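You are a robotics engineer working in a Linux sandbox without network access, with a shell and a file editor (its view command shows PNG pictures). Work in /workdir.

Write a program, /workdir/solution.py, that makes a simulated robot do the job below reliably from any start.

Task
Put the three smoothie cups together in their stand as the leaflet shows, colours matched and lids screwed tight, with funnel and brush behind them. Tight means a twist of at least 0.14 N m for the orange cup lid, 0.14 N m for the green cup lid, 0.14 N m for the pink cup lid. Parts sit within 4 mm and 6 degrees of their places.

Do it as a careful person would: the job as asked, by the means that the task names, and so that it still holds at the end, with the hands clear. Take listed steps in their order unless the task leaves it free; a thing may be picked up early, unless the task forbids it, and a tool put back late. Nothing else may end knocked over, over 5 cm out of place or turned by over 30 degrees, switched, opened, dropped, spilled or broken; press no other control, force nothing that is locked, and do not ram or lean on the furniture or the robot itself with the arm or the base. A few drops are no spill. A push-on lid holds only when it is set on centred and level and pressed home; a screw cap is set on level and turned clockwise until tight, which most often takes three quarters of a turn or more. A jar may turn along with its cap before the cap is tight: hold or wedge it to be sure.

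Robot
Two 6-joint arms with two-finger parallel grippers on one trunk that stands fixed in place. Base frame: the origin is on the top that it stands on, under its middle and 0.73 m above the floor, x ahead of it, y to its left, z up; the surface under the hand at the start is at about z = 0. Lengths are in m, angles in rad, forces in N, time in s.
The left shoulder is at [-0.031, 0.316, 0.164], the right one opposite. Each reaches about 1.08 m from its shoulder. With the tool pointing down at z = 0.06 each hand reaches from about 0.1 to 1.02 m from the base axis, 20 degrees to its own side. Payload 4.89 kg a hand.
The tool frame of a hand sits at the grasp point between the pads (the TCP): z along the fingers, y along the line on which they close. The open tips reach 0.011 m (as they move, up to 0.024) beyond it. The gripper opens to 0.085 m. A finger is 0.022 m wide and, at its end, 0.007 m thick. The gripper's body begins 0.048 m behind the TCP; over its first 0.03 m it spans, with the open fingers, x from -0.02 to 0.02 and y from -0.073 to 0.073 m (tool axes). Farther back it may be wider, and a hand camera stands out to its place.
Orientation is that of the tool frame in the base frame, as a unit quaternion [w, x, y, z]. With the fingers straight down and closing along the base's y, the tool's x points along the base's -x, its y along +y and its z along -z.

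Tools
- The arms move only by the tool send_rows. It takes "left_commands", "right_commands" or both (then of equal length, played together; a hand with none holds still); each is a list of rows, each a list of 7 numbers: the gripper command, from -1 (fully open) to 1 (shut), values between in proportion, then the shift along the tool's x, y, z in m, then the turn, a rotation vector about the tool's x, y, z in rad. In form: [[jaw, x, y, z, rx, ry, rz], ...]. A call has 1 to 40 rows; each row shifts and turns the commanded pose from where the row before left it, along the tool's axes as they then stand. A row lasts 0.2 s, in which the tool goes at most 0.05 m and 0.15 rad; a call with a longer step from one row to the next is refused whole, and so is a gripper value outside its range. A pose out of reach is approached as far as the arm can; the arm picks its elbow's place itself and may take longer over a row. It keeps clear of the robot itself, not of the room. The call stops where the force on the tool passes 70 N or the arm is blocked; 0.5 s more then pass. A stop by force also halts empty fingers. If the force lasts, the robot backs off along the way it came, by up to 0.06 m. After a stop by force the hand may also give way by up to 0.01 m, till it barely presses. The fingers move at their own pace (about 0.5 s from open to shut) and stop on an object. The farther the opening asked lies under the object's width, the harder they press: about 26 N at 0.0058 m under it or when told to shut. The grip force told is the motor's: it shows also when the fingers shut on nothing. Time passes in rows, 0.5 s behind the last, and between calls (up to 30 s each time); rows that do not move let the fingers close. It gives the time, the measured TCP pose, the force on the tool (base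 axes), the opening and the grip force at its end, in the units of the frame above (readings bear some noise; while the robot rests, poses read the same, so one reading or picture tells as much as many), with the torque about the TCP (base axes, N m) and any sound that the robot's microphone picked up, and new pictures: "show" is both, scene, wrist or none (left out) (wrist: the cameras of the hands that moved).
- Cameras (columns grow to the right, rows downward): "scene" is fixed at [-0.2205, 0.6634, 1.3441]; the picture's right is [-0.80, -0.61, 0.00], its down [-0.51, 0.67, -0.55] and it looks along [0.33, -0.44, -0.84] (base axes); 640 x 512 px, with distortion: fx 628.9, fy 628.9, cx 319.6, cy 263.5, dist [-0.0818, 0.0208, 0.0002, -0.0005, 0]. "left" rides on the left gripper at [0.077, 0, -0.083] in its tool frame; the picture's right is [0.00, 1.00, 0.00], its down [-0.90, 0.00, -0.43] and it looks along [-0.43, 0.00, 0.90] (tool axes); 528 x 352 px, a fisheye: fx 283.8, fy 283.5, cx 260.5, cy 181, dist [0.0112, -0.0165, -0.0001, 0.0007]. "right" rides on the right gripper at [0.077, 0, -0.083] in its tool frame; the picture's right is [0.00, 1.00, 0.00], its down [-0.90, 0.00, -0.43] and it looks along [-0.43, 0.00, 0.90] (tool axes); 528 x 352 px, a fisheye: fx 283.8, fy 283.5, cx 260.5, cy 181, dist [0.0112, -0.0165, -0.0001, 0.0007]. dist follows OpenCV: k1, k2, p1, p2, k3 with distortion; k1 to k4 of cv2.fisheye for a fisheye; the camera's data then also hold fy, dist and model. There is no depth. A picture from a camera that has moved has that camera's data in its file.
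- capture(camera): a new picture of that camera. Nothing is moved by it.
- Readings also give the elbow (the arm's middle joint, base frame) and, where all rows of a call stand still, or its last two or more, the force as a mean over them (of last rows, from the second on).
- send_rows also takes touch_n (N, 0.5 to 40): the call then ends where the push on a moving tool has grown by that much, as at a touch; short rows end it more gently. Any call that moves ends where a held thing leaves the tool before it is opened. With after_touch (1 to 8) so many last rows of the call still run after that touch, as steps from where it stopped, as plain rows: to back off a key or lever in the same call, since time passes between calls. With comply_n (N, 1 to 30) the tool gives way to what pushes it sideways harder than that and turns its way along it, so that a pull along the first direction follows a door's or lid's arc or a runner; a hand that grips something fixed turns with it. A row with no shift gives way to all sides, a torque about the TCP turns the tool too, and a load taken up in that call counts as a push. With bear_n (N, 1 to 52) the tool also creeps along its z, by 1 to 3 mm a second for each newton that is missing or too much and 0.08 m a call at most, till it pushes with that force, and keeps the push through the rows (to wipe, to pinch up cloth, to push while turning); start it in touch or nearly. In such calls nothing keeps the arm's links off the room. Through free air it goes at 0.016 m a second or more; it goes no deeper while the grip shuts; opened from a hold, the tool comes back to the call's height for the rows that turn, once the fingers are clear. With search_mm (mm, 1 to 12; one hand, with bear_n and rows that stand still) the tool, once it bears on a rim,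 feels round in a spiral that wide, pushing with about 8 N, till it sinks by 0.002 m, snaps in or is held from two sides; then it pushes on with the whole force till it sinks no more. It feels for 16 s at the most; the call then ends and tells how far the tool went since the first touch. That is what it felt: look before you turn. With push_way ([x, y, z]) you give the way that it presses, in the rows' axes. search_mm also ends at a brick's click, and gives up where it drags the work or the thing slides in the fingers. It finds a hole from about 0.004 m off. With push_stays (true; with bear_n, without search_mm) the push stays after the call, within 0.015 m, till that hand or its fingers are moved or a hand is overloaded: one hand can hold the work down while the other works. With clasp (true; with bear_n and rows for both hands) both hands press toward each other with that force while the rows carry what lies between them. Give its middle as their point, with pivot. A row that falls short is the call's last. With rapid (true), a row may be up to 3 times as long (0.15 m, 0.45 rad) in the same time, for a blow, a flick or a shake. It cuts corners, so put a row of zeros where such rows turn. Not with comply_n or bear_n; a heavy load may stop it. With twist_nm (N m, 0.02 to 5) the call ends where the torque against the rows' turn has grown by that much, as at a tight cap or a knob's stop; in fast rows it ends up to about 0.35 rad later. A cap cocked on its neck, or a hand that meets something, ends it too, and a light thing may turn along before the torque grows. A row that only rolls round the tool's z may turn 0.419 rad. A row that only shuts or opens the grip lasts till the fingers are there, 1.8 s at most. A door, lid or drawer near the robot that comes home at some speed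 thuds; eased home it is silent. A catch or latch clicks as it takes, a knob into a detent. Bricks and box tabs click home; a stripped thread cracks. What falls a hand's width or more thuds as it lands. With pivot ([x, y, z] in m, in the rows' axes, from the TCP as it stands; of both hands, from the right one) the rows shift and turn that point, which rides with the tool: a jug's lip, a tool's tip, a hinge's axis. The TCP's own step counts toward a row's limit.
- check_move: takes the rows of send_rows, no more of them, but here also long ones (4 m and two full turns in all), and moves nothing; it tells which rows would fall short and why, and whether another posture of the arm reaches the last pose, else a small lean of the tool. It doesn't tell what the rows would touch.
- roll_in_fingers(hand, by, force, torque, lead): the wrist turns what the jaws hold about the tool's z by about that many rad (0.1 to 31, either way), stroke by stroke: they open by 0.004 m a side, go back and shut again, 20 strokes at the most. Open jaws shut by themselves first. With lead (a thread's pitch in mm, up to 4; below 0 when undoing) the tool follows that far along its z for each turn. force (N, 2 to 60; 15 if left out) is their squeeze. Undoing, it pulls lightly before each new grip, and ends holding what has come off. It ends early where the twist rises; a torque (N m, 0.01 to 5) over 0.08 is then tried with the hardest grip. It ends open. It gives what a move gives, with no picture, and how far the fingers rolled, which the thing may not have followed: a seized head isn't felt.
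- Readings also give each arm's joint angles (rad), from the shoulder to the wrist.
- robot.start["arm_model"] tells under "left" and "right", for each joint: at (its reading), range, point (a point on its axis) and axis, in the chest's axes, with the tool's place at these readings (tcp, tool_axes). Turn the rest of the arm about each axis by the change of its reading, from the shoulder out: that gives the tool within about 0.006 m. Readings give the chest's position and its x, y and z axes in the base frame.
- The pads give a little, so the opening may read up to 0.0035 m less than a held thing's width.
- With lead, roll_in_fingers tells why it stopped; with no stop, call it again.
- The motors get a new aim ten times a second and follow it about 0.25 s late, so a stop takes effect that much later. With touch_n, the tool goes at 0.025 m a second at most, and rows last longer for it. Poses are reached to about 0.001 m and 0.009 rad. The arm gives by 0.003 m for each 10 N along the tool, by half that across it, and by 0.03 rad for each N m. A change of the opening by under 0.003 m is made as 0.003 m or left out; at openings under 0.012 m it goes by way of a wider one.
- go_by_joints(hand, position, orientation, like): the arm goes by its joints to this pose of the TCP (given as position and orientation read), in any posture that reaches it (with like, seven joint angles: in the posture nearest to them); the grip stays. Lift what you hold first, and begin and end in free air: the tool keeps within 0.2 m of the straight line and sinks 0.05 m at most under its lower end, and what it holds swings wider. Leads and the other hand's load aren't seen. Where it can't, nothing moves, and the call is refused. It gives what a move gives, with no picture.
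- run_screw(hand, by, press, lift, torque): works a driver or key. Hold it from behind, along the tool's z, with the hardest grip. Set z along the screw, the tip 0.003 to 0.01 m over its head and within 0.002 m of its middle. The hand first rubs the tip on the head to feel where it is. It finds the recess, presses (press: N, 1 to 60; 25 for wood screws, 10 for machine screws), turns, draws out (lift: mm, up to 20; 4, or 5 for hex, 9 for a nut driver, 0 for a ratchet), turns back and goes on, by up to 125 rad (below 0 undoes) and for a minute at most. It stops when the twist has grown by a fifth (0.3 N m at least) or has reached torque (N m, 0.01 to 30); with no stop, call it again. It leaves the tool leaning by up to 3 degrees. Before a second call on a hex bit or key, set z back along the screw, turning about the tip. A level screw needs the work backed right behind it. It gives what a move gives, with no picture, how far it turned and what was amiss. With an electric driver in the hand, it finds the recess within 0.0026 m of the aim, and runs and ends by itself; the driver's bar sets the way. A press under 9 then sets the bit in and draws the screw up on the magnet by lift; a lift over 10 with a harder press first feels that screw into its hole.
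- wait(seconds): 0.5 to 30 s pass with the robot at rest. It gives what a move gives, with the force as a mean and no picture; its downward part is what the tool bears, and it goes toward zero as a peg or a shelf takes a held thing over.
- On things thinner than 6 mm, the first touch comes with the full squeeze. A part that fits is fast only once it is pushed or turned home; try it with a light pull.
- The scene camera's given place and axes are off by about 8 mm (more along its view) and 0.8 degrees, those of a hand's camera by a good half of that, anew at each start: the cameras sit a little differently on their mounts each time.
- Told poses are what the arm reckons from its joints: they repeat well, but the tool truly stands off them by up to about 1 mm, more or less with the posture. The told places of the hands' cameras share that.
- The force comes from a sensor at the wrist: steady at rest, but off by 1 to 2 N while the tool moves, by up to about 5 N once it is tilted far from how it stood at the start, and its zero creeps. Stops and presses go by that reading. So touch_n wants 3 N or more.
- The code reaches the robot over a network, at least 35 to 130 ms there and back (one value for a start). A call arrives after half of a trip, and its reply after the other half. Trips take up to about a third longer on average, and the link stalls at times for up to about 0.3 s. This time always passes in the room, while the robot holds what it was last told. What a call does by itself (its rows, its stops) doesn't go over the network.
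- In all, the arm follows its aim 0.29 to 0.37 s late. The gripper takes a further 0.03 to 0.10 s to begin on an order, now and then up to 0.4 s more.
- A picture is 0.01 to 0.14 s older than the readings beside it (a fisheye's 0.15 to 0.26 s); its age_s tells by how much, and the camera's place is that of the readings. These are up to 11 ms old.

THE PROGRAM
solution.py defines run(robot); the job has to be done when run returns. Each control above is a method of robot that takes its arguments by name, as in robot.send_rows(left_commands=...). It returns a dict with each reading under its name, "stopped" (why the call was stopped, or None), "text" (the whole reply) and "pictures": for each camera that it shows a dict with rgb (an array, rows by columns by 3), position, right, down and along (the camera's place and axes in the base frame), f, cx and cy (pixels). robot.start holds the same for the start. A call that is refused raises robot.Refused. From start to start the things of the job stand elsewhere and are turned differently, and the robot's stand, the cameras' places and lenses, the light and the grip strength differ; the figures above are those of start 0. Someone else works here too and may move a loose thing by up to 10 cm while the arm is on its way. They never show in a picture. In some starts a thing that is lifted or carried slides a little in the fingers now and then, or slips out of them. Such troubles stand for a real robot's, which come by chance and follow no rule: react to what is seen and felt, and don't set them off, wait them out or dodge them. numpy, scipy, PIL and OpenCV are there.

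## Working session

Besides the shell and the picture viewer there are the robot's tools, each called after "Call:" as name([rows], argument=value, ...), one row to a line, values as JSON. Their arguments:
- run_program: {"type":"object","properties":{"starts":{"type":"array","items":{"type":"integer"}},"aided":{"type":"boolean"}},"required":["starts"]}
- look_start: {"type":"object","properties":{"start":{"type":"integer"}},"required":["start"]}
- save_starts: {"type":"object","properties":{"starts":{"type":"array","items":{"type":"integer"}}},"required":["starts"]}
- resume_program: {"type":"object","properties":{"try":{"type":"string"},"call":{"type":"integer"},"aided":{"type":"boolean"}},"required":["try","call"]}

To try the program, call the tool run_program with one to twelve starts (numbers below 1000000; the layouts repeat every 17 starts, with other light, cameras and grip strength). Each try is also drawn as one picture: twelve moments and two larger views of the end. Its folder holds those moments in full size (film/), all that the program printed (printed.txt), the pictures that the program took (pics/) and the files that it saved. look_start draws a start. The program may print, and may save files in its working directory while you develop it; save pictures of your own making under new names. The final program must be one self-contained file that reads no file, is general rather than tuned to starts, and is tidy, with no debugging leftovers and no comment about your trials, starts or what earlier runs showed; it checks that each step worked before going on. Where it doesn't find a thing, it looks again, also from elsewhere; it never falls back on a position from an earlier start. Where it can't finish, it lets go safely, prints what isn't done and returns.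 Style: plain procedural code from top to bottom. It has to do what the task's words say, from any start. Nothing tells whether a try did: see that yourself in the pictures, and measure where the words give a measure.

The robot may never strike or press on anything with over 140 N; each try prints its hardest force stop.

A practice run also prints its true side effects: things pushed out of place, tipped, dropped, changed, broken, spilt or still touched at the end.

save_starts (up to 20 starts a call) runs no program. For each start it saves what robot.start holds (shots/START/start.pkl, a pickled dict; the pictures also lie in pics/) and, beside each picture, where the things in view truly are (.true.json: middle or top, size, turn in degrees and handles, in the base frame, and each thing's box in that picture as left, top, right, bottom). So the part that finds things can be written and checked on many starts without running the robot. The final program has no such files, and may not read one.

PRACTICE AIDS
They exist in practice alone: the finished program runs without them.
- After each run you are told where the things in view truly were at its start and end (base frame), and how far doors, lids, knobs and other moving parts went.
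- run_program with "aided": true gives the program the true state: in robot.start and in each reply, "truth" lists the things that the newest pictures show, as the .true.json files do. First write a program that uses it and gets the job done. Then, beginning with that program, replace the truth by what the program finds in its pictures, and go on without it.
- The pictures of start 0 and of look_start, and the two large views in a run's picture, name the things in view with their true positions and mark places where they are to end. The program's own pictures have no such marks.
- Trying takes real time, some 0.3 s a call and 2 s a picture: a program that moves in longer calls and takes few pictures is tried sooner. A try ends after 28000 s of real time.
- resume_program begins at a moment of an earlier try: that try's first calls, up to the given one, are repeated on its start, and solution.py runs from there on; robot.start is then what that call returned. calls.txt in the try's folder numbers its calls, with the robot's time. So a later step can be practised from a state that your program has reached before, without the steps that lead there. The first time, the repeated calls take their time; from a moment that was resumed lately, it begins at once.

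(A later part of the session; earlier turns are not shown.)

```bash
cd /workdir && cat src/a_geom.py src/b_plan.py
```

```text
import numpy as np
import cv2
from scipy.optimize import least_squares, linear_sum_assignment
from scipy.spatial.transform import Rotation

HANDS = ('left', 'right')
OTHER = {'left': 'right', 'right': 'left'}
SIDE = {'left': -1, 'right': 1}
COLOURS = ('orange', 'green', 'pink')
GRIDS = ('first grid', 'second grid', 'third grid')
UP = np.array([0.0, 0.0, 1.0])

# The arms. Joints: pan, lift, elbow, wrist flex, wrist swing, wrist roll.
UPPER_ARM, FOREARM, WRIST_SIDE, WRIST_LINK, HAND_LENGTH = 0.425, 0.392, 0.134, 0.1, 0.242
JOINT_LOW = np.array([-2.9, -1.55, 0.3, -1.0, 0.5, -2.85])
JOINT_HIGH = np.array([2.9, 1.85, 2.76, 4.6, 2.64, 2.85])
OPEN = 0.085

# The room: wall, shelf above the table, camera mast (from, to, radius).
WALL_X, SHELF_X, SHELF_Z = 0.72, 0.36, 0.715
MAST = [((0, 0, 0), (0, 0, 0.09), 0.05), ((0.05, 0, 0.09), (-0.12, 0, 0.09), 0.035),
        ((0, 0, 0.1), (-0.17, 0, 0.76), 0.03), ((-0.2, 0, 0.85), (-0.04, 0, 0.85), 0.1)]

# The parts, upright, as tubes (from height, to height, inner radius, outer radius).
BODY = {'cup': [(0.048, 0.115, 0.03, 0.033), (0, 0.048, 0, 0.029)],
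        'grid': [(0, 0.004, 0, 0.0285), (0, 0.032, 0, 0.011)],
        'lid': [(0, 0.016, 0, 0.037), (0, 0.038, 0, 0.0216)],
        'funnel': [(0.03, 0.054, 0.024, 0.029), (0, 0.03, 0, 0.02)],
        'straw': [(0, 0.172, 0, 0.0055)],
        'brush': [(0, 0.09, 0, 0.0058), (0.114, 0.154, 0, 0.005)],
        'holder': [(0, 0.045, 0.0063, 0.011), (0, 0.003, 0.0063, 0.016)]}
BODY['lying cup'] = BODY['cup']
THIN = ('straw', 'brush')
# How a part is held: its width there, and how far above its foot the fingertips stay.
GRIP = {'cup': (0.066, 0.092), 'grid': (0.022, 0.014), 'lid': (0.043, 0.019),
        'funnel': (0.058, 0.038), 'straw': (0.011, 0.143), 'brush': (0.0115, 0.058)}
# Height of a part's foot where it enters its seat, and where it rests in it.
ENTRY = {'cup': 0.041, 'grid': 0.13, 'lid': 0.13, 'funnel': 0.042, 'straw': 0.156, 'brush': 0.051}
SEATED = {'cup': 0.015, 'grid': 0.107, 'lid': 0.123, 'funnel': 0.015, 'straw': 0.021, 'brush': 0.015}
# Places on the stand (along it, toward its back).
RINGS = ((0.09, -0.017), (0.0, -0.017), (-0.09, -0.017))
PEG, SOCKET = (0.045, 0.053), (-0.045, 0.053)

arms = {}
things = {}
scene = {}


# ---------------------------------------------------------------- geometry

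def unit(v):
    return v / np.linalg.norm(v, axis=-1, keepdims=True)


def heading(angle):
    return np.stack([np.cos(angle), np.sin(angle), np.zeros_like(angle)], -1)


def upright_frame(axis):
    """A rotation that takes the vertical to this axis."""
    across = np.cross(UP, axis)
    if np.linalg.norm(across) < 1e-6:
        return np.diag([1.0, np.sign(axis[2]), np.sign(axis[2])])
    return Rotation.from_rotvec(unit(across) * np.arccos(np.clip(axis[2], -1, 1))).as_matrix()


def tool_down(yaw, pitch=0.0):
    """Tool axes for fingers that point down, leaning by pitch toward the heading yaw."""
    ahead = heading(np.asarray(yaw, float))
    pitch = np.asarray(pitch, float)[..., None]
    z = np.sin(pitch) * ahead - np.cos(pitch) * UP
    x = -np.cos(pitch) * ahead - np.sin(pitch) * UP
    return np.stack([x, np.cross(z, x), z], -1)


def on_stand(place, z, stand=None):
    x, y, angle = scene['stand'] if stand is None else stand
    return np.array([x, y, z]) + place[0] * heading(angle + np.pi / 2) + place[1] * heading(angle)


def height_of(kind):
    return max(top for _, top, _, _ in BODY[kind])


# ---------------------------------------------------------------- kinematics

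def solve_joints(hand, p, R):
    """Joint angles for tool poses; NaN where a pose is out of reach."""
    side, z = SIDE[hand], R[..., 2]
    wrist = p - HAND_LENGTH * z - arms[hand]['base']
    with np.errstate(invalid='ignore', divide='ignore'):
        pan = np.arctan2(wrist[..., 1], wrist[..., 0])
        pan = pan - side * np.arcsin(WRIST_SIDE / np.hypot(wrist[..., 0], wrist[..., 1]))
        ahead = heading(pan)
        inward = side * np.cross(UP, ahead)
        link = unit(side * np.cross(z, inward))
        end = wrist - WRIST_LINK * link
        out, up = np.sum(end * ahead, -1), end[..., 2]
        elbow = np.arccos((out ** 2 + up ** 2 - UPPER_ARM ** 2 - FOREARM ** 2) / (2 * UPPER_ARM * FOREARM))
        lift = np.arctan2(out, up) - np.arctan2(FOREARM * np.sin(elbow), UPPER_ARM + FOREARM * np.cos(elbow))
        droop = np.arctan2(-link[..., 2], np.sum(link * ahead, -1))
        roll = np.arctan2(np.sum(np.cross(-link, R[..., 0]) * z, -1), -np.sum(link * R[..., 0], -1))
        return np.stack([side * pan, lift, elbow, lift + elbow - droop,
                         np.arccos(np.sum(z * inward, -1)), side * roll], -1)


def arm_frames(hand, q):
    """Tool pose, and the points and directions along the arm, for joint angles q."""
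    side = SIDE[hand]
    ahead = heading(side * q[..., 0])
    inward = side * np.cross(UP, ahead)
    lift, bend, flex, swing, roll = (q[..., i, None] for i in range(1, 6))
    elbow = arms[hand]['base'] + UPPER_ARM * (np.sin(lift) * ahead + np.cos(lift) * UP)
    end = elbow + FOREARM * (np.sin(lift + bend) * ahead + np.cos(lift + bend) * UP)
    droop = lift + bend - flex
    link = np.cos(droop) * ahead - np.sin(droop) * UP
    z = np.cos(swing) * inward - np.sin(swing) * (np.sin(droop) * ahead + np.cos(droop) * UP)
    x = -np.cos(roll) * link - side * np.sin(roll) * np.cross(z, link)
    p = end + WRIST_SIDE * inward + WRIST_LINK * link + HAND_LENGTH * z
    return p, np.stack([x, np.cross(z, x), z], -1), (inward, elbow, end, link)


def joints_now(hand):
    return solve_joints(hand, *arms[hand]['aim'])


def finger_reach(gap):
    """How far the fingertips stand out beyond the TCP."""
    return np.sqrt(0.0572 ** 2 - (gap / 2 - 0.005) ** 2) - 0.0322


# ---------------------------------------------------------------- clearance

# How many of an arm's balls, counted from the shoulder, lie before the elbow, the wrist and the hand.
UPPER_ARM_BALLS, WRIST_BALLS, LIMB_BALLS = 14, 26, 34
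ARM_MARGIN = 0.025


def hand_balls(gap):
    """Balls (x, y, z, radius) in the tool frame that fill the gripper and its camera."""
    tip, half = finger_reach(gap), gap / 2
    balls = [(0.08, 0, -0.098, 0.021), (0.05, 0, -0.115, 0.012), (-0.043, 0, -0.093, 0.019),
             (-0.043, 0, -0.112, 0.019), (0, 0, -0.125, 0.04), (0, 0, -0.155, 0.041), (0, 0, -0.185, 0.041)]
    for s in (-1, 1):
        balls += [(x, s * (half + 0.0035), tip - 0.003, 0.004) for x in (-0.008, 0, 0.008)]
        balls += [(x, s * (half + 0.006), tip - back, 0.007) for x in (-0.005, 0.005) for back in (0.013, 0.023, 0.034)]
        balls += [(0, s * (half + 0.018), tip - 0.052, 0.015), (0, s * (half / 2 + 0.036), tip / 2 - 0.066, 0.017),
                  (0, s * 0.055, tip - 0.094, 0.016), (0, s * 0.025, -0.09, 0.024)]
        balls += [(x, s * 0.01, -0.06, 0.013) for x in (-0.008, 0.008)]
    return np.array(balls)


def load_balls(kind, foot, axis):
    """Balls in the tool frame that outline a held part."""
    frame, balls = upright_frame(axis), []
    for low, high, _, radius in BODY[kind]:
        if radius < 0.012:
            centres = np.arange(low + 0.005, high, 0.012)[:, None] * UP
        else:
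            rim = heading(np.arange(10) * np.pi / 5) * (radius - 0.006)
            centres = np.vstack([rim + z * UP for z in np.arange(low + 0.006, max(high, 0.007), 0.025)])
        balls += [(*(foot + frame @ c), 0.008) for c in centres]
    return np.array(balls)


def arm_balls(hand, q, gap, load=None):
    """Balls that fill the arm at joint angles q, from the shoulder out to the hand and its load."""
    p, R, (inward, elbow, end, link) = arm_frames(hand, q)
    base = arms[hand]['base'] + 0 * p
    wrist = p - HAND_LENGTH * R[..., 2]
    limbs = [(base + 0.138 * inward, elbow + 0.138 * inward, 0.083, 14),
             (elbow + 0.007 * inward, end + 0.007 * inward, 0.069, 12),
             (end + 0.05 * inward, end + 0.127 * inward, 0.05, 3),
             (wrist - 0.13 * link, wrist - 0.03 * link, 0.05, 3),
             (wrist - 0.02 * R[..., 2], wrist + 0.02 * R[..., 2], 0.046, 2)]
    centres = [a + t * (b - a) for a, b, _, n in limbs for t in np.linspace(0, 1, n)]
    radii = [r for _, _, r, n in limbs for _ in range(n)]
    own = hand_balls(gap) if load is None else np.vstack([hand_balls(gap), load])
    carried = p[..., None, :] + own[:, :3] @ np.swapaxes(R, -1, -2)
    return np.concatenate([np.stack(centres, -2), carried], -2), np.concatenate([radii, own[:, 3]])


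def other_arm_balls(hand):
    other = OTHER[hand]
    return arm_balls(other, joints_now(other), arms[other]['opening'])


def tube(start, end, inner, outer):
    start, end = np.array(start, float), np.array(end, float)
    return (*start, *unit(end - start), np.linalg.norm(end - start), inner or -1.0, outer)


def part_tubes(kind, foot, axis=UP):
    return [tube(foot + low * axis, foot + high * axis, inner, outer) for low, high, inner, outer in BODY[kind]]


def stand_tubes(stand):
    tubes = [tube(on_stand(at, 0, stand), on_stand(at, 0.041, stand), 0.0302, 0.038) for at in RINGS]
    tubes += [tube(on_stand(PEG, 0, stand), on_stand(PEG, 0.042, stand), 0, 0.0131),
              tube(on_stand(SOCKET, 0, stand), on_stand(SOCKET, 0.051, stand), 0, 0.014)]
    return tubes + [tube(on_stand((u, 0), 0, stand), on_stand((u, 0), 0.015, stand), 0, 0.085) for u in (-0.06, 0, 0.06)]


def obstacles(without=()):
    """Everything known on the table, as tubes."""
    tubes = [piece for thing in things.values() if 'holder' in thing for piece in part_tubes('holder', thing['holder'])]
    if 'stand' in scene and 'stand' not in without:
        tubes += stand_tubes(scene['stand'])
    for name, thing in things.items():
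        if name not in without and thing['foot'] is not None:
            tubes += part_tubes(thing['kind'], thing['foot'], thing['axis'])
    return tubes


def tube_distance(points, tubes):
    """Distance from each point to the nearest of the tubes."""
    if not tubes:
        return np.ones(points.shape[:-1])
    tubes = np.array(tubes)
    along = points @ tubes[:, 3:6].T - np.sum(tubes[:, :3] * tubes[:, 3:6], 1)
    square = np.sum(points ** 2, -1)[..., None] - 2 * points @ tubes[:, :3].T + np.sum(tubes[:, :3] ** 2, 1)
    radial = np.sqrt(np.maximum(square - along ** 2, 0))
    a = np.maximum(-along, along - tubes[:, 6])
    r = np.maximum(radial - tubes[:, 8], tubes[:, 7] - radial)
    return (np.hypot(np.maximum(a, 0), np.maximum(r, 0)) + np.minimum(np.maximum(a, r), 0)).min(-1)


def ball_distance(centres, radii, others, other_radii):
    """The narrowest gap between two sets of balls."""
    square = (np.sum(centres ** 2, -1)[..., None] + np.sum(others ** 2, -1)[..., None, :]
              - 2 * centres @ np.swapaxes(others, -1, -2))
    return (np.sqrt(np.maximum(square, 0)) - radii[:, None] - other_radii).min((-1, -2))


def leaflet_distance(points):
    """Distance to the wedge that the leaning leaflet fills."""
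    x, y, half_width = scene['leaflet']
    face = (x - points[..., 0]) * 0.89 + points[..., 2] * 0.45
    return np.maximum(np.maximum(face, points[..., 2] - 0.268), np.abs(points[..., 1] - y) - half_width)


def spare_room(hand, q, gap, tubes, margin, load=None, other_arm=None):
    """Room left beyond the safety margins for each row of joint angles; below zero is too close."""
    valid = np.all((q > JOINT_LOW) & (q < JOINT_HIGH), -1) & (q[..., 0] > arms[hand]['least_pan'])
    room = np.full(valid.shape, -1.0)
    if not valid.any():
        return room
    centres, radii = arm_balls(hand, q[valid], gap, load)
    limb = np.arange(len(radii)) < LIMB_BALLS
    x, z = centres[..., 0], centres[..., 2]
    free = np.minimum(tube_distance(centres, tubes), leaflet_distance(centres)) - np.where(limb, 0.006, margin)
    free = np.minimum(free, np.minimum(WALL_X - x, np.maximum(SHELF_X - x, SHELF_Z - z)) - 0.015)
    free = np.minimum(free, z - np.where(limb, 0, scene['floor']) - margin + 0.002)
    mast = [tube(a, b, 0, r) for a, b, r in MAST]
    columns = [tube(arm['base'] * [1, 1, 0], arm['base'] + 0.06 * UP, 0, 0.066) for arm in arms.values()]
    free = np.minimum(free, tube_distance(centres, mast) - 0.03) - radii
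    outer, outer_radii = centres[:, WRIST_BALLS:], radii[WRIST_BALLS:]
    own = np.minimum(ball_distance(outer, outer_radii, centres[:, :UPPER_ARM_BALLS], radii[:UPPER_ARM_BALLS]) - 0.013,
                     (tube_distance(outer, columns) - outer_radii).min(-1) - 0.041)
    free = np.minimum(free.min(-1), own)
    if other_arm is not None:
        free = np.minimum(free, ball_distance(centres, radii, *other_arm) - ARM_MARGIN)
    room[valid] = free
    return room


# ---------------------------------------------------------------- planning

TRAVEL_MARGIN, WORK_MARGIN, CRUISE_Z = 0.014, 0.001, 0.25
YAWS = np.arange(24) * np.pi / 12
# How far the fingers may lean from a part's axis, when it stands and when it lies.
PITCHES = (0, 0.15, -0.15, 0.3, -0.3, 0.45, -0.45, 0.6, -0.6, 0.75, -0.75)
LYING_PITCHES = (0.75, -0.75, 1.0, -1.0, 1.25, -1.25, 1.5, -1.5)


def joint_path(hand, stops):
    """Joint angles from stop to stop, close enough together to be one row apart."""
    path = [stops[0][None]]
    for a, b in zip(stops, stops[1:]):
        p, R, _ = arm_frames(hand, np.linspace(a, b, 21))
        shift = np.linalg.norm(np.diff(p, axis=0), axis=1).max()
        turn = Rotation.from_matrix(np.swapaxes(R[:-1], 1, 2) @ R[1:]).magnitude().max()
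        rows = int(20 * max(shift / 0.036, turn / 0.12, np.abs(b - a).max() / 20 / 0.16)) + 1
        path.append(np.linspace(a, b, rows + 1)[1:])
    return np.vstack(path)


def detours(hand, start, goal):
    """Lists of stops to try between two postures: at various heights (a long way goes high), then scattered ones."""
    (p0, p1), (R0, R1), _ = arm_frames(hand, np.array([start, goal]))
    far = np.linalg.norm((p1 - p0)[:2]) > 0.12
    for z in sorted([0, *np.arange(min(p0[2], p1[2]) + 0.04, 0.47, 0.03)], key=lambda z: far and z < CRUISE_Z):
        yield [solve_joints(hand, np.array([p[0], p[1], z]), R) for p, R in ((p0, R0), (p1, R1)) if p[2] < z]
    scatter = np.random.default_rng(0)
    for _ in range(80):
        yield [solve_joints(hand, p + scatter.uniform([-0.1, -0.15, 0], [0.2, 0.15, max(0.42 - p[2], 0.02)]), R)
               for p, R in ((p0, R0), (p1, R1))]


def find_route(hand, start, goal, gap, tubes, load=None, other_arm=None):
    """A clear joint path, or None. Close to its ends it may be as tight as they are."""

    def room(q):
        return spare_room(hand, q, gap, tubes, TRAVEL_MARGIN, load, other_arm)

    at_start, at_goal = np.minimum(room(np.array([start, goal])), 0) - 0.001
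    for stops in detours(hand, start, goal):
        if not np.isfinite(stops).all():
            continue
        path = joint_path(hand, [start, *stops, goal])
        fine = np.linspace(path[:-1], path[1:], 3, endpoint=False, axis=1).reshape(-1, 6)
        p = arm_frames(hand, fine)[0]
        allowed = np.minimum(at_start * (np.linalg.norm(p - p[0], axis=1) < 0.08),
                             at_goal * (np.linalg.norm(p - p[-1], axis=1) < 0.08))
        if np.all(room(fine) >= allowed - 0.001):
            return path
    return None


def pan_range(hand, tubes, pan):
    """How far the shoulder can swing either way from this pan before its housing meets something."""
    pans = np.arange(-2.9, 2.9, 0.02)
    housing = arms[hand]['base'] + 0.138 * SIDE[hand] * np.cross(UP, heading(SIDE[hand] * pans))
    blocked = pans[(tube_distance(housing, tubes) < 0.088) & (np.abs(pans - pan) > 0.1)]
    return blocked[blocked < pan].max(initial=-np.pi), blocked[blocked > pan].min(initial=np.pi)


def rest_postures(hand, tubes):
    """Raised postures that the arm can take; first those with a short swing to its own side and little leaning back."""
    now = joints_now(hand)
    postures = np.array([[pan, lift, elbow, lift + elbow, np.pi / 2, np.clip(now[5], -2.8, 2.8)]
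                         for pan in np.arange(-1.8, 0.7, 0.15)
                         for lift, elbow in ((-0.1, 1.65), (-0.45, 1.95), (-0.8, 2.05), (-0.8, 1.6), (-0.5, 1.0))])
    low, high = pan_range(hand, tubes, now[0])
    postures = postures[(postures[:, 0] > low) & (postures[:, 0] < high)]
    postures = postures[spare_room(hand, postures, arms[hand]['gap'], tubes, TRAVEL_MARGIN) > 0]
    pan, flex = postures[:, 0], postures[:, 3]
    return postures[np.argsort(np.abs(pan - now[0]) + 2 * np.maximum(pan + 0.1, 0) - flex)]


def route_to_any(hand, postures, tubes):
    """A path round the other arm to one of these postures, trying one of each shape on either side; or None."""
    shapes = np.column_stack([postures[:, 1:3], postures[:, 0] > joints_now(hand)[0]])
    for posture in postures[np.sort(np.unique(shapes, axis=0, return_index=True)[1])]:
        path = find_route(hand, joints_now(hand), posture, arms[hand]['gap'], tubes, None, other_arm_balls(hand))
        if path is not None:
            return path
    return None


def parking_route(hand, busy_joints, tubes):
    """The path that takes this arm out of the way of the other one's postures; None if there is none."""
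    centres, radii = arm_balls(OTHER[hand], busy_joints, OPEN)
    swept = centres.reshape(-1, 3), np.tile(radii, len(busy_joints))
    now, gap = joints_now(hand), arms[hand]['gap']
    for margin in (2 * ARM_MARGIN, ARM_MARGIN):
        if ball_distance(*arm_balls(hand, now, gap), *swept) > margin:
            return now[None]
        postures = rest_postures(hand, tubes)
        path = route_to_any(hand, postures[ball_distance(*arm_balls(hand, postures, gap), *swept) > margin], tubes)
        if path is not None:
            return path
    return None


def nominal_hold(kind, pitch):
    """Where a part's foot and axis lie in the tool frame when it is gripped with this pitch."""
    width, lowest = GRIP[kind]
    axis = np.array([-np.sin(pitch), 0, -np.cos(pitch)])
    pads = (finger_reach(width) - 0.011) * UP
    return pads - (lowest + 0.011 * (np.cos(pitch) + abs(np.sin(pitch)))) * axis, axis


def tool_poses(hold, foot, axis, yaws):
    """Tool poses, one for each yaw about the part's axis, that bring the held part to this foot and axis."""
    held_foot, held_axis = hold
    pitch = np.arctan2(-held_axis[0], -held_axis[2])
    R = upright_frame(axis) @ tool_down(yaws, pitch + 0 * yaws)
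    return foot - R @ held_foot, R


def beside_base(foot):
    """The direction away from the arm's base that this place is close to; zero if it is close to neither."""
    ways = [(foot - arm['base']) * [1, 1, 0] for arm in arms.values()]
    return sum((unit(way) for way in ways if np.linalg.norm(way) < 0.14), np.zeros(3))


def pick_gap(kind, foot):
    """The opening with which a part is approached; wide open fingers stay farther from a base behind it."""
    return OPEN if beside_base(foot).any() else min(GRIP[kind][0] + 0.022, OPEN)


def release_gap(kind):
    return GRIP[kind][0] + (0.008 if kind == 'grid' else 0.012)


def lying(axis):
    return axis[2] < 0.5


def hover_rise(kind, axis=UP):
    """How far the hand rises from its grip till the fingertips are well above the part."""
    return 0.09 if lying(axis) else height_of(kind) - GRIP[kind][1] + 0.03


def pose_costs(hand, kind, hold, foot, axis, gap, rise, tubes, pans):
    """For each yaw, how awkward it is to come straight down to the part at this place; inf if it can't be done."""
    p, R = tool_poses(hold, foot, axis, YAWS)
    q = solve_joints(hand, p + np.linspace(0, rise, 4)[:, None, None] * UP, R)
    room = spare_room(hand, q, gap, tubes, WORK_MARGIN).min(0)
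    own_room = spare_room(hand, q, gap, part_tubes(kind, foot, axis), WORK_MARGIN).min(0)
    possible = (np.minimum(room, own_room) > 0) & (np.abs(q[-1, :, 5] - q[0, :, 5]) < 1.5)
    possible &= (q[0, :, 0] > pans[0]) & (q[0, :, 0] < pans[1]) & (np.abs(R[:, 2, 1]) < 0.14)
    stretch = np.maximum(1.0 - q[0, :, 2], 0)
    return np.where(possible, 25 * np.maximum(0.016 - room, 0) + 0.04 * np.abs(q[0, :, 5]) + stretch, np.inf)


def transfer_options(name, target, depth, tubes, pan=None):
    """Ways (cost, hand, pitch, yaw at the part, yaw at the target) to move a part into a seat this deep, best first."""
    kind, foot, axis = (things[name][key] for key in ('kind', 'foot', 'axis'))
    options = []
    for hand in HANDS:
        pans = pan_range(hand, tubes, joints_now(hand)[0] if pan is None else pan)
        for pitch in LYING_PITCHES if lying(axis) else PITCHES:
            hold = nominal_hold(kind, pitch)
            take = pose_costs(hand, kind, hold, foot, axis, pick_gap(kind, foot), hover_rise(kind, axis), tubes, pans)
            if np.isinf(take).all():
                continue
            rise = max(depth + 0.02, hover_rise(kind))
            give = pose_costs(hand, kind, hold, target, UP, release_gap(kind), rise, tubes, pans)
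            effort = abs(pitch) + np.linalg.norm(foot - arms[hand]['base'])
            options += [(take[i] + give[j] + effort, hand, pitch, YAWS[i], YAWS[j])
                        for i, j in zip(np.argsort(take)[:3], np.argsort(give)[:3]) if take[i] + give[j] < np.inf]
    return sorted(options)


def first_lift(kind, foot):
    """How a part is lifted before it is carried off: out of its holder, or away from a base beside it."""
    away = beside_base(foot)
    return 0.06 * UP if kind in THIN else 0.03 * away + 0.012 * UP if away.any() else 0.03 * UP


def plan_transfer(name, target, depth, failed=()):
    """The best way to move a part for which there are clear paths, with the other arm's way aside."""
    kind, foot, axis = (things[name][key] for key in ('kind', 'foot', 'axis'))
    tubes = obstacles([name])
    options = [option[1:] for option in transfer_options(name, target, depth, tubes)]
    for hand, pitch, take_yaw, give_yaw in sorted(options, key=lambda way: failed.count(way[:3]))[:15]:
        hold = nominal_hold(kind, pitch)
        p, R = tool_poses(hold, foot, axis, take_yaw)
        hover, low, lifted = solve_joints(hand, p + [hover_rise(kind, axis) * UP, 0 * UP, first_lift(kind, foot)], R)
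        p, R = tool_poses(hold, target, UP, give_yaw)
        above, seated = solve_joints(hand, np.array([p + (depth + 0.02) * UP, p]), R)
        approach = find_route(hand, joints_now(hand), hover, min(arms[hand]['gap'], pick_gap(kind, foot)), obstacles())
        if approach is None or not np.isfinite(lifted).all():
            continue
        carry = find_route(hand, lifted, above, GRIP[kind][0], tubes, load_balls(kind, *hold))
        if carry is None:
            continue
        aside = parking_route(OTHER[hand], np.vstack([approach[::2], carry[::2], hover, low, above, seated]), obstacles())
        if aside is not None:
            return (hand, pitch, take_yaw, give_yaw), aside
    return None, None
```

```bash
cd /workdir && cat src/d_see.py src/e_parts.py
```

```text
# ---------------------------------------------------------------- cameras

CAMERA_AT = np.array([0.077, 0, -0.083])
CAMERA_AXES = Rotation.from_euler('zy', [np.pi / 2, -np.arcsin(0.43)]).as_matrix()


def view_from(hand, p, R):
    """The view that a hand's camera has with the tool at this pose, as yet without a picture."""
    balls = arm_balls(hand, solve_joints(hand, p, R), arms[hand]['opening']), other_arm_balls(hand)
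    load = []
    if arms[hand]['load']:
        kind, (foot, axis) = arms[hand]['load']
        load = part_tubes(kind, p + R @ foot, R @ axis)
    return dict(hand=hand, p=p, R=R, balls=[np.concatenate(part) for part in zip(*balls)], load=load)


def make_view(hand, picture):
    axes = Rotation.from_matrix(np.column_stack([picture[key] for key in ('right', 'down', 'along')])).as_matrix()
    view = view_from(hand, arms[hand]['pose'][0], axes @ CAMERA_AXES.T)
    view['image'] = cv2.GaussianBlur(picture['rgb'].astype(np.float32), (0, 0), 0.6)
    view['colours'] = colour_shares(view['image'])
    return view


def ramp(x, low, high):
    return np.clip((x - low) / (high - low), 0, 1)


def colour_shares(image):
    """How orange, green, pink and white each pixel is, from 0 to 1."""
    red, blue = (np.log((image[..., i] + 8) / (image[..., 1] + 8)) for i in (0, 2))
    light = image.mean(-1) / np.median(image)
    return np.stack([ramp(red, 0.33, 0.5) * ramp(blue, 0, -0.2), ramp(red, -0.05, -0.25) * ramp(blue, -0.1, -0.3),
                     ramp(red, 0.25, 0.45) * ramp(blue, 0, 0.15),
                     ramp(np.hypot(red, blue), 0.24, 0.12) * ramp(light, 0.7, 1.1)], -1).astype(np.float32)


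def camera_of(view, mount=None):
    """The camera's place and axes; mount is how far it sits off its nominal place on the hand."""
    mount = arms[view['hand']]['mount'] if mount is None else mount
    axes = view['R'] @ CAMERA_AXES
    return view['p'] + view['R'] @ CAMERA_AT + axes @ mount[:3], axes @ Rotation.from_rotvec(mount[3:]).as_matrix()


def project(view, points, mount=None):
    lens = arms[view['hand']]['lens']
    place, axes = camera_of(view, mount)
    ray = (points - place) @ axes
    across = np.hypot(ray[..., 0], ray[..., 1]) + 1e-9
    angle = np.minimum(np.arctan2(across, ray[..., 2]), 1.6)
    bent = angle * np.polyval([*lens['dist'][::-1], 1], angle ** 2)
    return ray[..., :2] * (bent / across)[..., None] * [lens['f'], lens['fy']] + [lens['cx'], lens['cy']]


def sample(image, pixels, how=cv2.INTER_LINEAR):
    return cv2.remap(image, np.array(pixels, np.float32, ndmin=3), None, how).reshape(pixels.shape[:-1] + image.shape[2:])


def arm_depth(view):
    """For each pixel, how far the camera sees before an arm is in the way."""
    place, axes = camera_of(view)
    lens = arms[view['hand']]['lens']
    depth = np.zeros(lens['rgb'].shape[:2], np.float32)
    cv2.circle(depth, (int(lens['cx']), int(lens['cy'])), int(1.05 * lens['f']), 9.0, -1)
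    centres, radii = view['balls']
    distance = np.linalg.norm(centres - place, axis=1)
    for i in np.argsort(-distance):
        if (centres[i] - place) @ axes[:, 2] > 0 and distance[i] > radii[i] + 0.02:
            rim = (radii[i] + 0.002) * heading(np.arange(12) * np.pi / 6) @ upright_frame(unit(centres[i] - place)).T
            cv2.fillConvexPoly(depth, project(view, centres[i] + rim).astype(np.int32), distance[i] - radii[i])
    depth[:4], depth[-4:], depth[:, :4], depth[:, -4:] = 0, 0, 0, 0
    return depth


def in_sight(view, points, pixels):
    """Whether these points are inside the picture and not behind an arm."""
    if 'depth' not in view:
        view['depth'] = arm_depth(view)
    return sample(view['depth'], pixels, cv2.INTER_NEAREST) > np.linalg.norm(points - camera_of(view)[0], axis=-1)


def hidden(eye, points, tubes):
    """Whether the line of sight from the eye to each point runs through one of the tubes."""
    steps = np.minimum(0.002 * np.cumsum(1.12 ** np.arange(22))[:, None], np.linalg.norm(eye - points, axis=1))
    return (tube_distance(points + steps[..., None] * unit(eye - points), tubes) < -0.0004).any(0)


def visible(view, points, tubes):
    return in_sight(view, points, project(view, points)) & ~hidden(camera_of(view)[0], points, [*tubes, *view['load']])


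# ---------------------------------------------------------------- fitting outlines

# Edges: circles (height, radius, shade) and upright walls (from height, to height, radius).
# The shade is 1 where the inside is lighter than the outside, -1 where it is darker, 0 where that depends.
CIRCLES = {'cup': [(0.115, 0.033, 0), (0.115, 0.03, -1), (0.0915, 0.0255, -1), (0.001, 0.029, 0)],
           'lying cup': [(0.115, 0.033, 0), (0.075, 0.0335, 0), (0.051, 0.0335, 0), (0.012, 0.0292, 0), (0.001, 0.029, 0)],
           'grid': [(0.004, 0.0285, 1), (0.004, 0.0234, -1), (0.032, 0.011, 0), (0.0313, 0.0077, -1)],
           'lid': [(0.0383, 0.0216, 0), (0.0362, 0.0061, -1), (0.0162, 0.037, 0), (0.002, 0.037, 0)],
           'funnel': [(0.054, 0.029, 0), (0.054, 0.026, -1)],
           'straw': [(0.172, 0.0055, 0), (0.172, 0.004, -1), (0, 0.0055, 0)],
           'brush': [(0.154, 0.005, 0), (0.1142, 0.005, 1), (0, 0.0058, 0)],
           'holder': [(0.045, 0.011, 1), (0.045, 0.0063, -1), (0.003, 0.016, 1)],
           'ring': [(0.041, 0.038, 1), (0.041, 0.0302, -1)], 'dot': [(0.0154, 0.0072, 0)],
           'peg': [(0.042, 0.0131, 1)], 'socket': [(0.051, 0.014, 1), (0.051, 0.0064, -1)]}
WALLS = {'cup': [(0.08, 0.112, 0.0325)], 'grid': [(0.008, 0.03, 0.011)],
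         'lying cup': [(0.08, 0.112, 0.0325), (0.053, 0.073, 0.0335), (0.003, 0.04, 0.0297)],
         'straw': [(0.003, 0.17, 0.0056)], 'brush': [(0.003, 0.085, 0.0059), (0.116, 0.152, 0.005)]}
DOTS = tuple((along, -0.065) for along, _ in RINGS)
ON_STAND = [('ring', at) for at in RINGS] + [('dot', at) for at in DOTS] + [('peg', PEG), ('socket', SOCKET)]


def outline_of(kind, eye):
    """The edges of a part or of the stand that show from this eye, in the thing's own frame.

    Each row holds a point, the edge's direction, the outward direction and the shade.
    """
    rows = []
    for piece, (u, v) in ON_STAND if kind == 'stand' else [(kind, (0, 0))]:
        for z, radius, shade in CIRCLES[piece]:
            out = heading(np.linspace(0, 2 * np.pi, int(26 + 900 * radius), endpoint=False))
            rows.append(np.column_stack([[v, u, z] + radius * out, np.cross(UP, out), out, np.full(len(out), shade)]))
    for low, high, radius in WALLS.get(kind, ()):
        z = np.linspace(low, high, 10)[:, None]
        for side in (-1, 1) if np.hypot(*eye[:2]) > 1.5 * radius else ():
            out = heading(np.arctan2(eye[1], eye[0]) + side * np.arccos(radius / np.hypot(*eye[:2])))
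            rows.append(np.hstack([radius * out + z * UP, np.tile([*UP, *out, 0], (len(z), 1))]))
    rows = np.vstack(rows)
    return rows[~hidden(eye, rows[:, :3], stand_tubes((0, 0, 0)) if kind == 'stand' else part_tubes(kind, 0 * UP))]


def drawn_outline(view, kind, origin, frame, tubes):
    """The visible points of a thing at this pose: in its own frame, in pixels, their outward normals and shades."""
    outline = outline_of(kind, (camera_of(view)[0] - origin) @ frame)
    outline = outline[visible(view, origin + outline[:, :3] @ frame.T, tubes)]
    points, tangents, outward = (outline[:, i:i + 3] @ frame.T for i in (0, 3, 6))
    pixels = project(view, origin + points)
    normals = unit(project(view, origin + points + 1e-4 * tangents) - pixels)[:, ::-1] * [1, -1]
    normals *= np.sign(np.sum(normals * (project(view, origin + points + 1e-4 * outward) - pixels), 1))[:, None]
    return outline[:, :3], pixels, normals, outline[:, 9]


def find_edges(view, kind, origin, frame, span, tubes=()):
    """The outline's points that have an edge within span pixels, those edges' pixels and normals, and the number tried."""
    points, pixels, normals, shades = drawn_outline(view, kind, origin, frame, tubes)
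    if not len(points):
        return points, pixels, normals, 0
    offsets = np.arange(-span - 0.75, span + 0.8, 0.25)
    across = pixels[:, None] + offsets[:, None] * normals[:, None]
    profile = sum(sample(view['image'], across + side * normals[:, None, ::-1] * [1, -1], cv2.INTER_CUBIC)
                  for side in (-1, 0, 1)) / 3
    step, offsets = profile[:, :-4] - profile[:, 4:], offsets[3:-3]
    strength = np.linalg.norm(step, axis=2) * (shades[:, None] * step.sum(2) >= 0)
    before, peak, after = strength[:, :-2], strength[:, 1:-1], strength[:, 2:]
    rating = peak * (peak > before) * (peak >= after) * np.exp(-0.5 * (offsets / span) ** 2)
    best = np.arange(len(points)), rating.argmax(1)
    offset = offsets[best[1]] + 0.125 * (before - after)[best] / np.minimum((before - 2 * peak + after)[best], -1e-6)
    found = rating[best] > 4
    return points[found], (pixels + offset[:, None] * normals)[found], normals[found], len(points)


def misses(view, edges, origin, frame, mount=None):
    """How many pixels each edge lies off the outline at this pose."""
    points, pixels, normals, _ = edges
    return np.sum((project(view, origin + points @ frame.T, mount) - pixels) * normals, 1)


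def robust_fit(errors, start, spread, span):
    """The values near start, within about their spread, that make most of the pixel errors small."""
    free = np.diag(spread)[:, spread > 0]

    def cost(x):
        e = errors(free @ x) / max(0.4, 0.25 * span)
        return np.concatenate([np.sign(e) * np.sqrt(np.log1p(e ** 2)), 2 * x])

    return free @ least_squares(cost, start[spread > 0] / spread[spread > 0], max_nfev=12, xtol=1e-3).x


def edge_support(view, kind, origins, frames, tubes):
    """For each of many poses near the first, the summed clearness of the edges along the outline, and its length."""
    points, _, normals, shades = drawn_outline(view, kind, origins[0], frames[0], tubes)
    if not len(points):
        return np.zeros((2, len(origins)))
    points = origins[:, None] + points @ np.swapaxes(frames, 1, 2)
    pixels = project(view, points)
    step = sample(view['image'], pixels - 1.3 * normals) - sample(view['image'], pixels + 1.3 * normals)
    strength = np.linalg.norm(step, axis=2) * (shades * step.sum(2) >= 0)
    seen = in_sight(view, points, pixels)
    return np.array([np.sum(seen * strength / (strength + 20), 1), seen.sum(1)])


def fit_pose(views, kind, origin, frame, reach, tubes=(), pivot=0.0):
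    """Fits a thing to its edges in the views. Returns its origin, its frame and the share of its outline that was found.

    The reach is how far it may have shifted along its own axes, and turned about them at the height of the pivot.
    """
    reach, pivot = np.array(reach, float), pivot * UP

    def pose(x):
        turned = frame @ Rotation.from_rotvec(x[..., 3:]).as_matrix()
        return origin + x[..., :3] @ frame.T + (frame - turned) @ pivot, turned

    def refine(x):
        def errors(x):
            return np.concatenate([misses(view, e, *pose(x)) for view, e in zip(views, edges)])

        for span in (3, 2, 1.5):
            edges = [find_edges(view, kind, *pose(x), span, tubes) for view in views]
            x = robust_fit(errors, x, reach, span)
        return x, np.sum(np.abs(errors(x)) < 0.9) / max(sum(e[3] for e in edges), 20)

    height, length = (0, 0.13) if kind == 'stand' else (height_of(kind), max(height_of(kind), 0.05))
    step = 0.007 * min(np.linalg.norm(camera_of(view)[0] - origin - 0.7 * height * frame[:, 2]) for view in views)
    counts = (reach * np.repeat([1, length], 3) / step).astype(int)
    while np.prod(2 * counts + 1) > 9000:
        counts[counts.argmax()] -= 1
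    trials = np.stack(np.meshgrid(*[np.arange(-n, n + 1) * r / max(n, 1) for n, r in zip(counts, reach)]), -1).reshape(-1, 6)
    trials = np.vstack([np.zeros(6), trials])
    support, seen = sum(edge_support(view, kind, *pose(trials), tubes) for view in views)
    near, far = refine(trials[0]), refine(trials[np.argmax(support / (seen + 0.2 * seen[0] + 1))])
    x, share = far if far[1] > near[1] + 0.05 else near
    return (*pose(x), share)


# ---------------------------------------------------------------- the stand

CELL = 0.002


def table_cells(x_range, y_range):
    return np.stack(np.meshgrid(np.arange(*x_range, CELL), np.arange(*y_range, CELL), [0.0], indexing='ij'), -1)[:, :, 0]


def stand_pose(stand):
    return np.array([stand[0], stand[1], 0]), Rotation.from_euler('z', stand[2]).as_matrix()


def shifted(layer, shift):
    """The map whose cells hold what the layer has that far (x, y) from them."""
    return cv2.warpAffine(layer, np.array([[1, 0, -shift[1] / CELL], [0, 1, -shift[0] / CELL]]), layer.shape[::-1])


def rim_map(view, cells, piece):
    """For each cell, how clearly the picture shows the rim of a ring or of the socket above it."""
    points = cells + CIRCLES[piece][0][0] * UP
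    pixels = project(view, points)
    light = np.log(sample(view['image'], pixels).sum(-1) + 30)
    slope = np.stack(np.gradient(light), -1) * cv2.erode(in_sight(view, points, pixels).astype(np.uint8), None)[..., None]
    slope /= np.linalg.norm(slope, axis=-1, keepdims=True) + 0.03
    offsets = np.stack(np.mgrid[-22:23, -22:23], -1) * CELL
    distance = np.linalg.norm(offsets, axis=-1) + 1e-9
    score = 0
    for _, radius, shade in CIRCLES[piece]:
        weight = np.exp(-0.5 * ((distance - radius) / 0.0015) ** 2)
        kernel = -shade * offsets * (weight / weight.sum() / distance)[..., None]
        score = score + sum(cv2.filter2D(slope[..., i], -1, kernel[..., i]) for i in range(2)) / 2
    return cv2.dilate(score, None)


def spot_stand(view):
    """How clearly one picture shows the empty stand, and where (x, y, angle)."""
    cells = table_cells((0.05, 0.6), (-0.5, 0.6))
    layers = [rim_map(view, cells, 'ring')] * 3 + [cv2.dilate(rim_map(view, cells, 'socket'), None)]
    best = 0, None
    for angle in np.arange(120) * np.pi / 60:
        score = sum(shifted(layer, on_stand(at, 0, (0, 0, angle))) for layer, at in zip(layers, (*RINGS, SOCKET))) / 4
        score = cv2.GaussianBlur(score, (0, 0), 1)
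        if score.max() > best[0]:
            best = score.max(), np.array([*cells.reshape(-1, 3)[score.argmax(), :2], angle])
    return best


def calibrate(views):
    """Finds the stand and how each camera sits on its hand. Returns the share of the stand's outline that fits."""
    for view in views:
        if 'stand' not in view:
            view['stand'] = spot_stand(view)
    views = sorted((view for view in views if view['stand'][0] > 0.38), key=lambda view: -view['stand'][0])
    if not views:
        return 0
    first = views[0]['stand'][1]
    views = [view for view in views if np.linalg.norm(view['stand'][1][:2] - first[:2]) < 0.05]
    spread = np.array([0.1, 0.1, 0.4] + [0.012, 0.012, 0.012, 0.02, 0.02, 0.02] * 2)

    def errors(x):
        mounts = dict(zip(HANDS, (x[3:9], x[9:])))
        return np.concatenate([misses(view, e, *stand_pose(first + x[:3]), mounts[view['hand']])
                               for view, e in zip(views, edges)])

    edges, x = [], np.zeros(15)
    for view in views:
        points, pixels, normals, _ = drawn_outline(view, 'stand', *stand_pose(view['stand'][1]), ())
        edges.append((points, pixels, normals, len(points)))
    for span in (20, 4, 2.5, 1.5, 1.5):
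        x = robust_fit(errors, x, spread, span)
        arms['left']['mount'], arms['right']['mount'] = x[3:9], x[9:]
        edges = [find_edges(view, 'stand', *stand_pose(first + x[:3]), min(span, 4)) for view in views]
    for view in views:
        del view['depth']
    scene['stand'] = first + x[:3]
    return np.sum(np.abs(errors(x)) < 0.7) / sum(e[3] for e in edges)


# ---------------------------------------------------------------- the parts

TABLE = np.array([[0, 0.58], [-0.7, 0.82]])
TRAY_Z = 0.005
SHADES = COLOURS + ('white',)
# Where a part shows its colour: (height, inner radius, outer radius).
PATCHES = {'cup': [(0.02, 0, 0.028), (0.06, 0, 0.03), (0.11, 0, 0.032)],
           'lid': [(0.01, 0, 0.036), (0.03, 0, 0.036)],
           'straw': [(0.06, 0, 0.005), (0.11, 0, 0.005), (0.16, 0, 0.005)],
           'brush': [(0.12, 0, 0.005), (0.135, 0, 0.005), (0.15, 0, 0.005)],
           'funnel': [(0.054, 0.025, 0.03)], 'grid': [(0.004, 0, 0.029), (0.004, 0.022, 0.029)]}


def colour_map(views, points):
    """The colour shares at these points, weighted toward the views that see them steeply and from near by."""
    total, weights = 0, 1
    for view in views:
        pixels, ray = project(view, points), camera_of(view)[0] - points
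        weight = (in_sight(view, points, pixels) * np.maximum(ray[..., 2], 0) ** 2 / np.sum(ray ** 2, -1) ** 2.5)[..., None]
        total, weights = total + weight * sample(view['colours'], pixels), weights + weight
    return total / weights


def ring_mean(layer, inner, outer):
    distance = np.linalg.norm(np.mgrid[-25:26, -25:26], axis=0) * CELL
    ring = (distance >= inner) & (distance <= outer)
    return cv2.filter2D(layer, -1, ring / ring.sum())


def part_map(views, cells, name):
    """For each cell, how well the colours in the views fit this part standing upright there."""
    scores = []
    for z, inner, outer in PATCHES[things[name]['kind']]:
        layer = colour_map(views, cells + z * UP)[..., SHADES.index(things[name]['colour'])]
        scores.append(ring_mean(layer, inner, outer) - ring_mean(layer, outer + 0.004, outer + 0.012))
    return (np.mean(scores, 0) + np.min(scores, 0)) / 2


def vacant(cells, name):
    """The cells where nothing else is known to stand."""
    free = (leaflet_distance(cells) > 0.01) & (tube_distance(cells, stand_tubes(scene['stand'])) > 0)
    for other, thing in things.items():
        if other != name and thing['foot'] is not None:
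            free &= level_distance(cells, thing['foot']) > 0.04
    return free


def best_views(views, point, count):
    """The views that show this point from nearest by."""
    views = [view for view in views if visible(view, point[None], ())[0]]
    return sorted(views, key=lambda view: np.linalg.norm(camera_of(view)[0] - point))[:count]


def fit_standing(views, name, foot, reach):
    """Fits a part that stands upright near this foot. Returns the share of its outline that was found, and its foot."""
    foot, _, share = fit_pose(views, things[name]['kind'], foot, np.eye(3), [reach, reach, 0, 0, 0, 0], obstacles([name]))
    return share, foot


def cells_round(centre, radius):
    return table_cells(*np.clip(centre[:2, None] + [-radius, radius], TABLE[:, :1], TABLE[:, 1:]))


def level_distance(a, b):
    return np.linalg.norm((a - b)[..., :2], axis=-1)


def find_part(views, name, centre, radius):
    """How sure the views are of the likeliest place of a standing part within this circle, and its foot there."""
    kind = things[name]['kind']
    cells = cells_round(centre, radius + 0.05) + TRAY_Z * UP
    score = part_map(views, cells, name) * vacant(cells, name) * (level_distance(cells, centre) < radius)
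    sure, foot = 0, None
    for _ in range(3):
        place, colour = cells.reshape(-1, 3)[score.argmax()], score.max()
        near = best_views(views, place + height_of(kind) * UP, 3)
        for level in (place, place - TRAY_Z * UP) if near and colour > sure else ():
            share, fitted = fit_standing(near, name, level, 0.008)
            if colour * share > sure:
                sure, foot = colour * share, fitted
        score[np.linalg.norm(cells - place, axis=-1) < 0.025] = 0
    return sure, foot


def find_lying_cup(views, name, centre, radius):
    """How sure the views are of a cup that lies on its side with its foot within this circle, its foot and its axis."""
    cells = cells_round(centre, radius + 0.13) + 0.035 * UP
    layer = colour_map(views, cells)[..., SHADES.index(things[name]['colour'])]
    score = ring_mean(layer, 0, 0.05) * vacant(cells, name)
    best = 0, None, UP
    for _ in range(2):
        around = level_distance(cells, cells.reshape(-1, 3)[score.argmax()]) < 0.08
        patch = cells[around & (layer > 0.5)]
        near = best_views(views, patch.mean(0), 3) if len(patch) * CELL ** 2 > 0.003 else []
        for end in (-1, 1) if near else ():
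            axis = end * np.linalg.eigh(np.cov(patch.T))[1][:, -1]
            frame = np.column_stack([UP, np.cross(axis, UP), axis])
            foot, frame, share = fit_pose(near, 'lying cup', patch.mean(0) - 0.0575 * axis, frame,
                                          [0.003, 0.008, 0.014, 0.25, 0, 0], obstacles([name]), 0.0575)
            if share > best[0] and level_distance(foot, centre) < radius:
                best = share, foot, frame[:, 2]
        score[around] = 0
    return best


def fit_holder(views, name):
    """Where the holder of a straw or of the brush stands."""
    kind, foot = things[name]['kind'], things[name]['foot'] * [1, 1, 0] + TRAY_Z * UP
    fitted, _, share = fit_pose(views, 'holder', foot, np.eye(3), [0.004, 0.004, 0, 0, 0, 0], part_tubes(kind, foot))
    return fitted if share > 0.5 else foot


def fit_held(views, kind, hold, reach, pivot=0.0, tubes=()):
    """Fits a held part near its hold. Returns the share of its outline that was found, and the hold that fits."""
    p, R = views[-1]['p'], views[-1]['R']
    views = [dict(views[-1], image=view['image'], load=[]) for view in views]
    ahead = unit(np.cross([0, 1, 0], hold[1]))
    frame = np.column_stack([ahead, np.cross(hold[1], ahead), hold[1]])
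    foot, frame, share = fit_pose(views, kind, p + R @ hold[0], R @ frame, reach, tubes, pivot)
    return share, (R.T @ (foot - p), R.T @ frame[:, 2])


def gripped_hold(view, name):
    """The hold on a part that has just been gripped where it stands."""
    kind, foot, axis = (things[name][key] for key in ('kind', 'foot', 'axis'))
    hold = view['R'].T @ (foot - view['p']), view['R'].T @ axis
    reach = [0, 0, 0, 0.025, 0.025, 0] if kind in THIN else [0.004, 0.004, 0, 0, 0, 0]
    share, fitted = fit_held([view], kind, hold, reach, 0, obstacles([name]))
    return fitted if share > 0.4 else hold


def carried_hold(views, kind, hold):
    """The hold as the views show it: as it was, unless a slide and tilt between the pads fit clearly better."""
    pivot = ((finger_reach(GRIP[kind][0]) - 0.011) * UP - hold[0]) @ hold[1]
    kept = fit_held(views, kind, hold, [0.0005, 0.0005, 0, 0, 0.01, 0], pivot)
    slid = fit_held(views, kind, kept[1], [0 if kind in THIN else 0.003, 0.0003, 0.015, 0, 0.16, 0], pivot)
    return slid[1] if slid[0] > kept[0] + 0.1 else kept[1]


def move_stand(stand):
    """Gives the stand a new pose; what is seated in it goes along."""
    (old_origin, old_frame), (origin, frame) = stand_pose(scene['stand']), stand_pose(stand)
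    for thing in things.values():
        if thing['seated']:
            thing['foot'] = origin + frame @ old_frame.T @ (thing['foot'] - old_origin)
    scene['stand'] = stand


def refit_stand(views):
    """Fits the stand where it was, or else wherever the last view shows it. Returns whether it was found."""
    before = scene['stand']
    for anywhere in (False, True):
        move_stand(spot_stand(views[-1])[1] if anywhere else before)
        reach = [0.012, 0.012, 0, 0, 0, 0.06]
        origin, frame, share = fit_pose(views, 'stand', *stand_pose(scene['stand']), reach, obstacles(['stand']))
        if share > (0.5 if anywhere else 0.38):
            move_stand(np.array([origin[0], origin[1], np.arctan2(frame[1, 0], frame[0, 0])]))
            return True
    move_stand(before)
    return False


def refit_seated(views, name):
    """Fits a part in its seat. Returns whether it is there."""
    share, foot = fit_standing(views, name, things[name]['foot'], 0.004)
    if share > 0.45:
        things[name]['foot'] = foot
    return share > 0.45


def find_leaflet(views):
    """Narrows the room kept free for the leaflet down to where the front edge of its white foot is seen."""
    cells = table_cells((0.3, 0.66), (-0.6, 0.7))
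    white = colour_map(views, cells)[..., 3]
    edge = cv2.blur(shifted(white, (0.02, 0)) - shifted(white, (-0.02, 0)), (int(0.42 / CELL), int(0.04 / CELL)))
    x, y, _ = cells.reshape(-1, 3)[edge.argmax()]
    if edge.max() > 0.5:
        scene['leaflet'] = x - 0.01, y, 0.225


def ring_colours(views):
    """The colour that each ring of the stand is marked with."""
    shares = colour_map(views, np.array([[on_stand(at, 0.015) for at in DOTS]]))[0, :, :3]
    return [COLOURS[i] for i in linear_sum_assignment(-shares)[1]]
```

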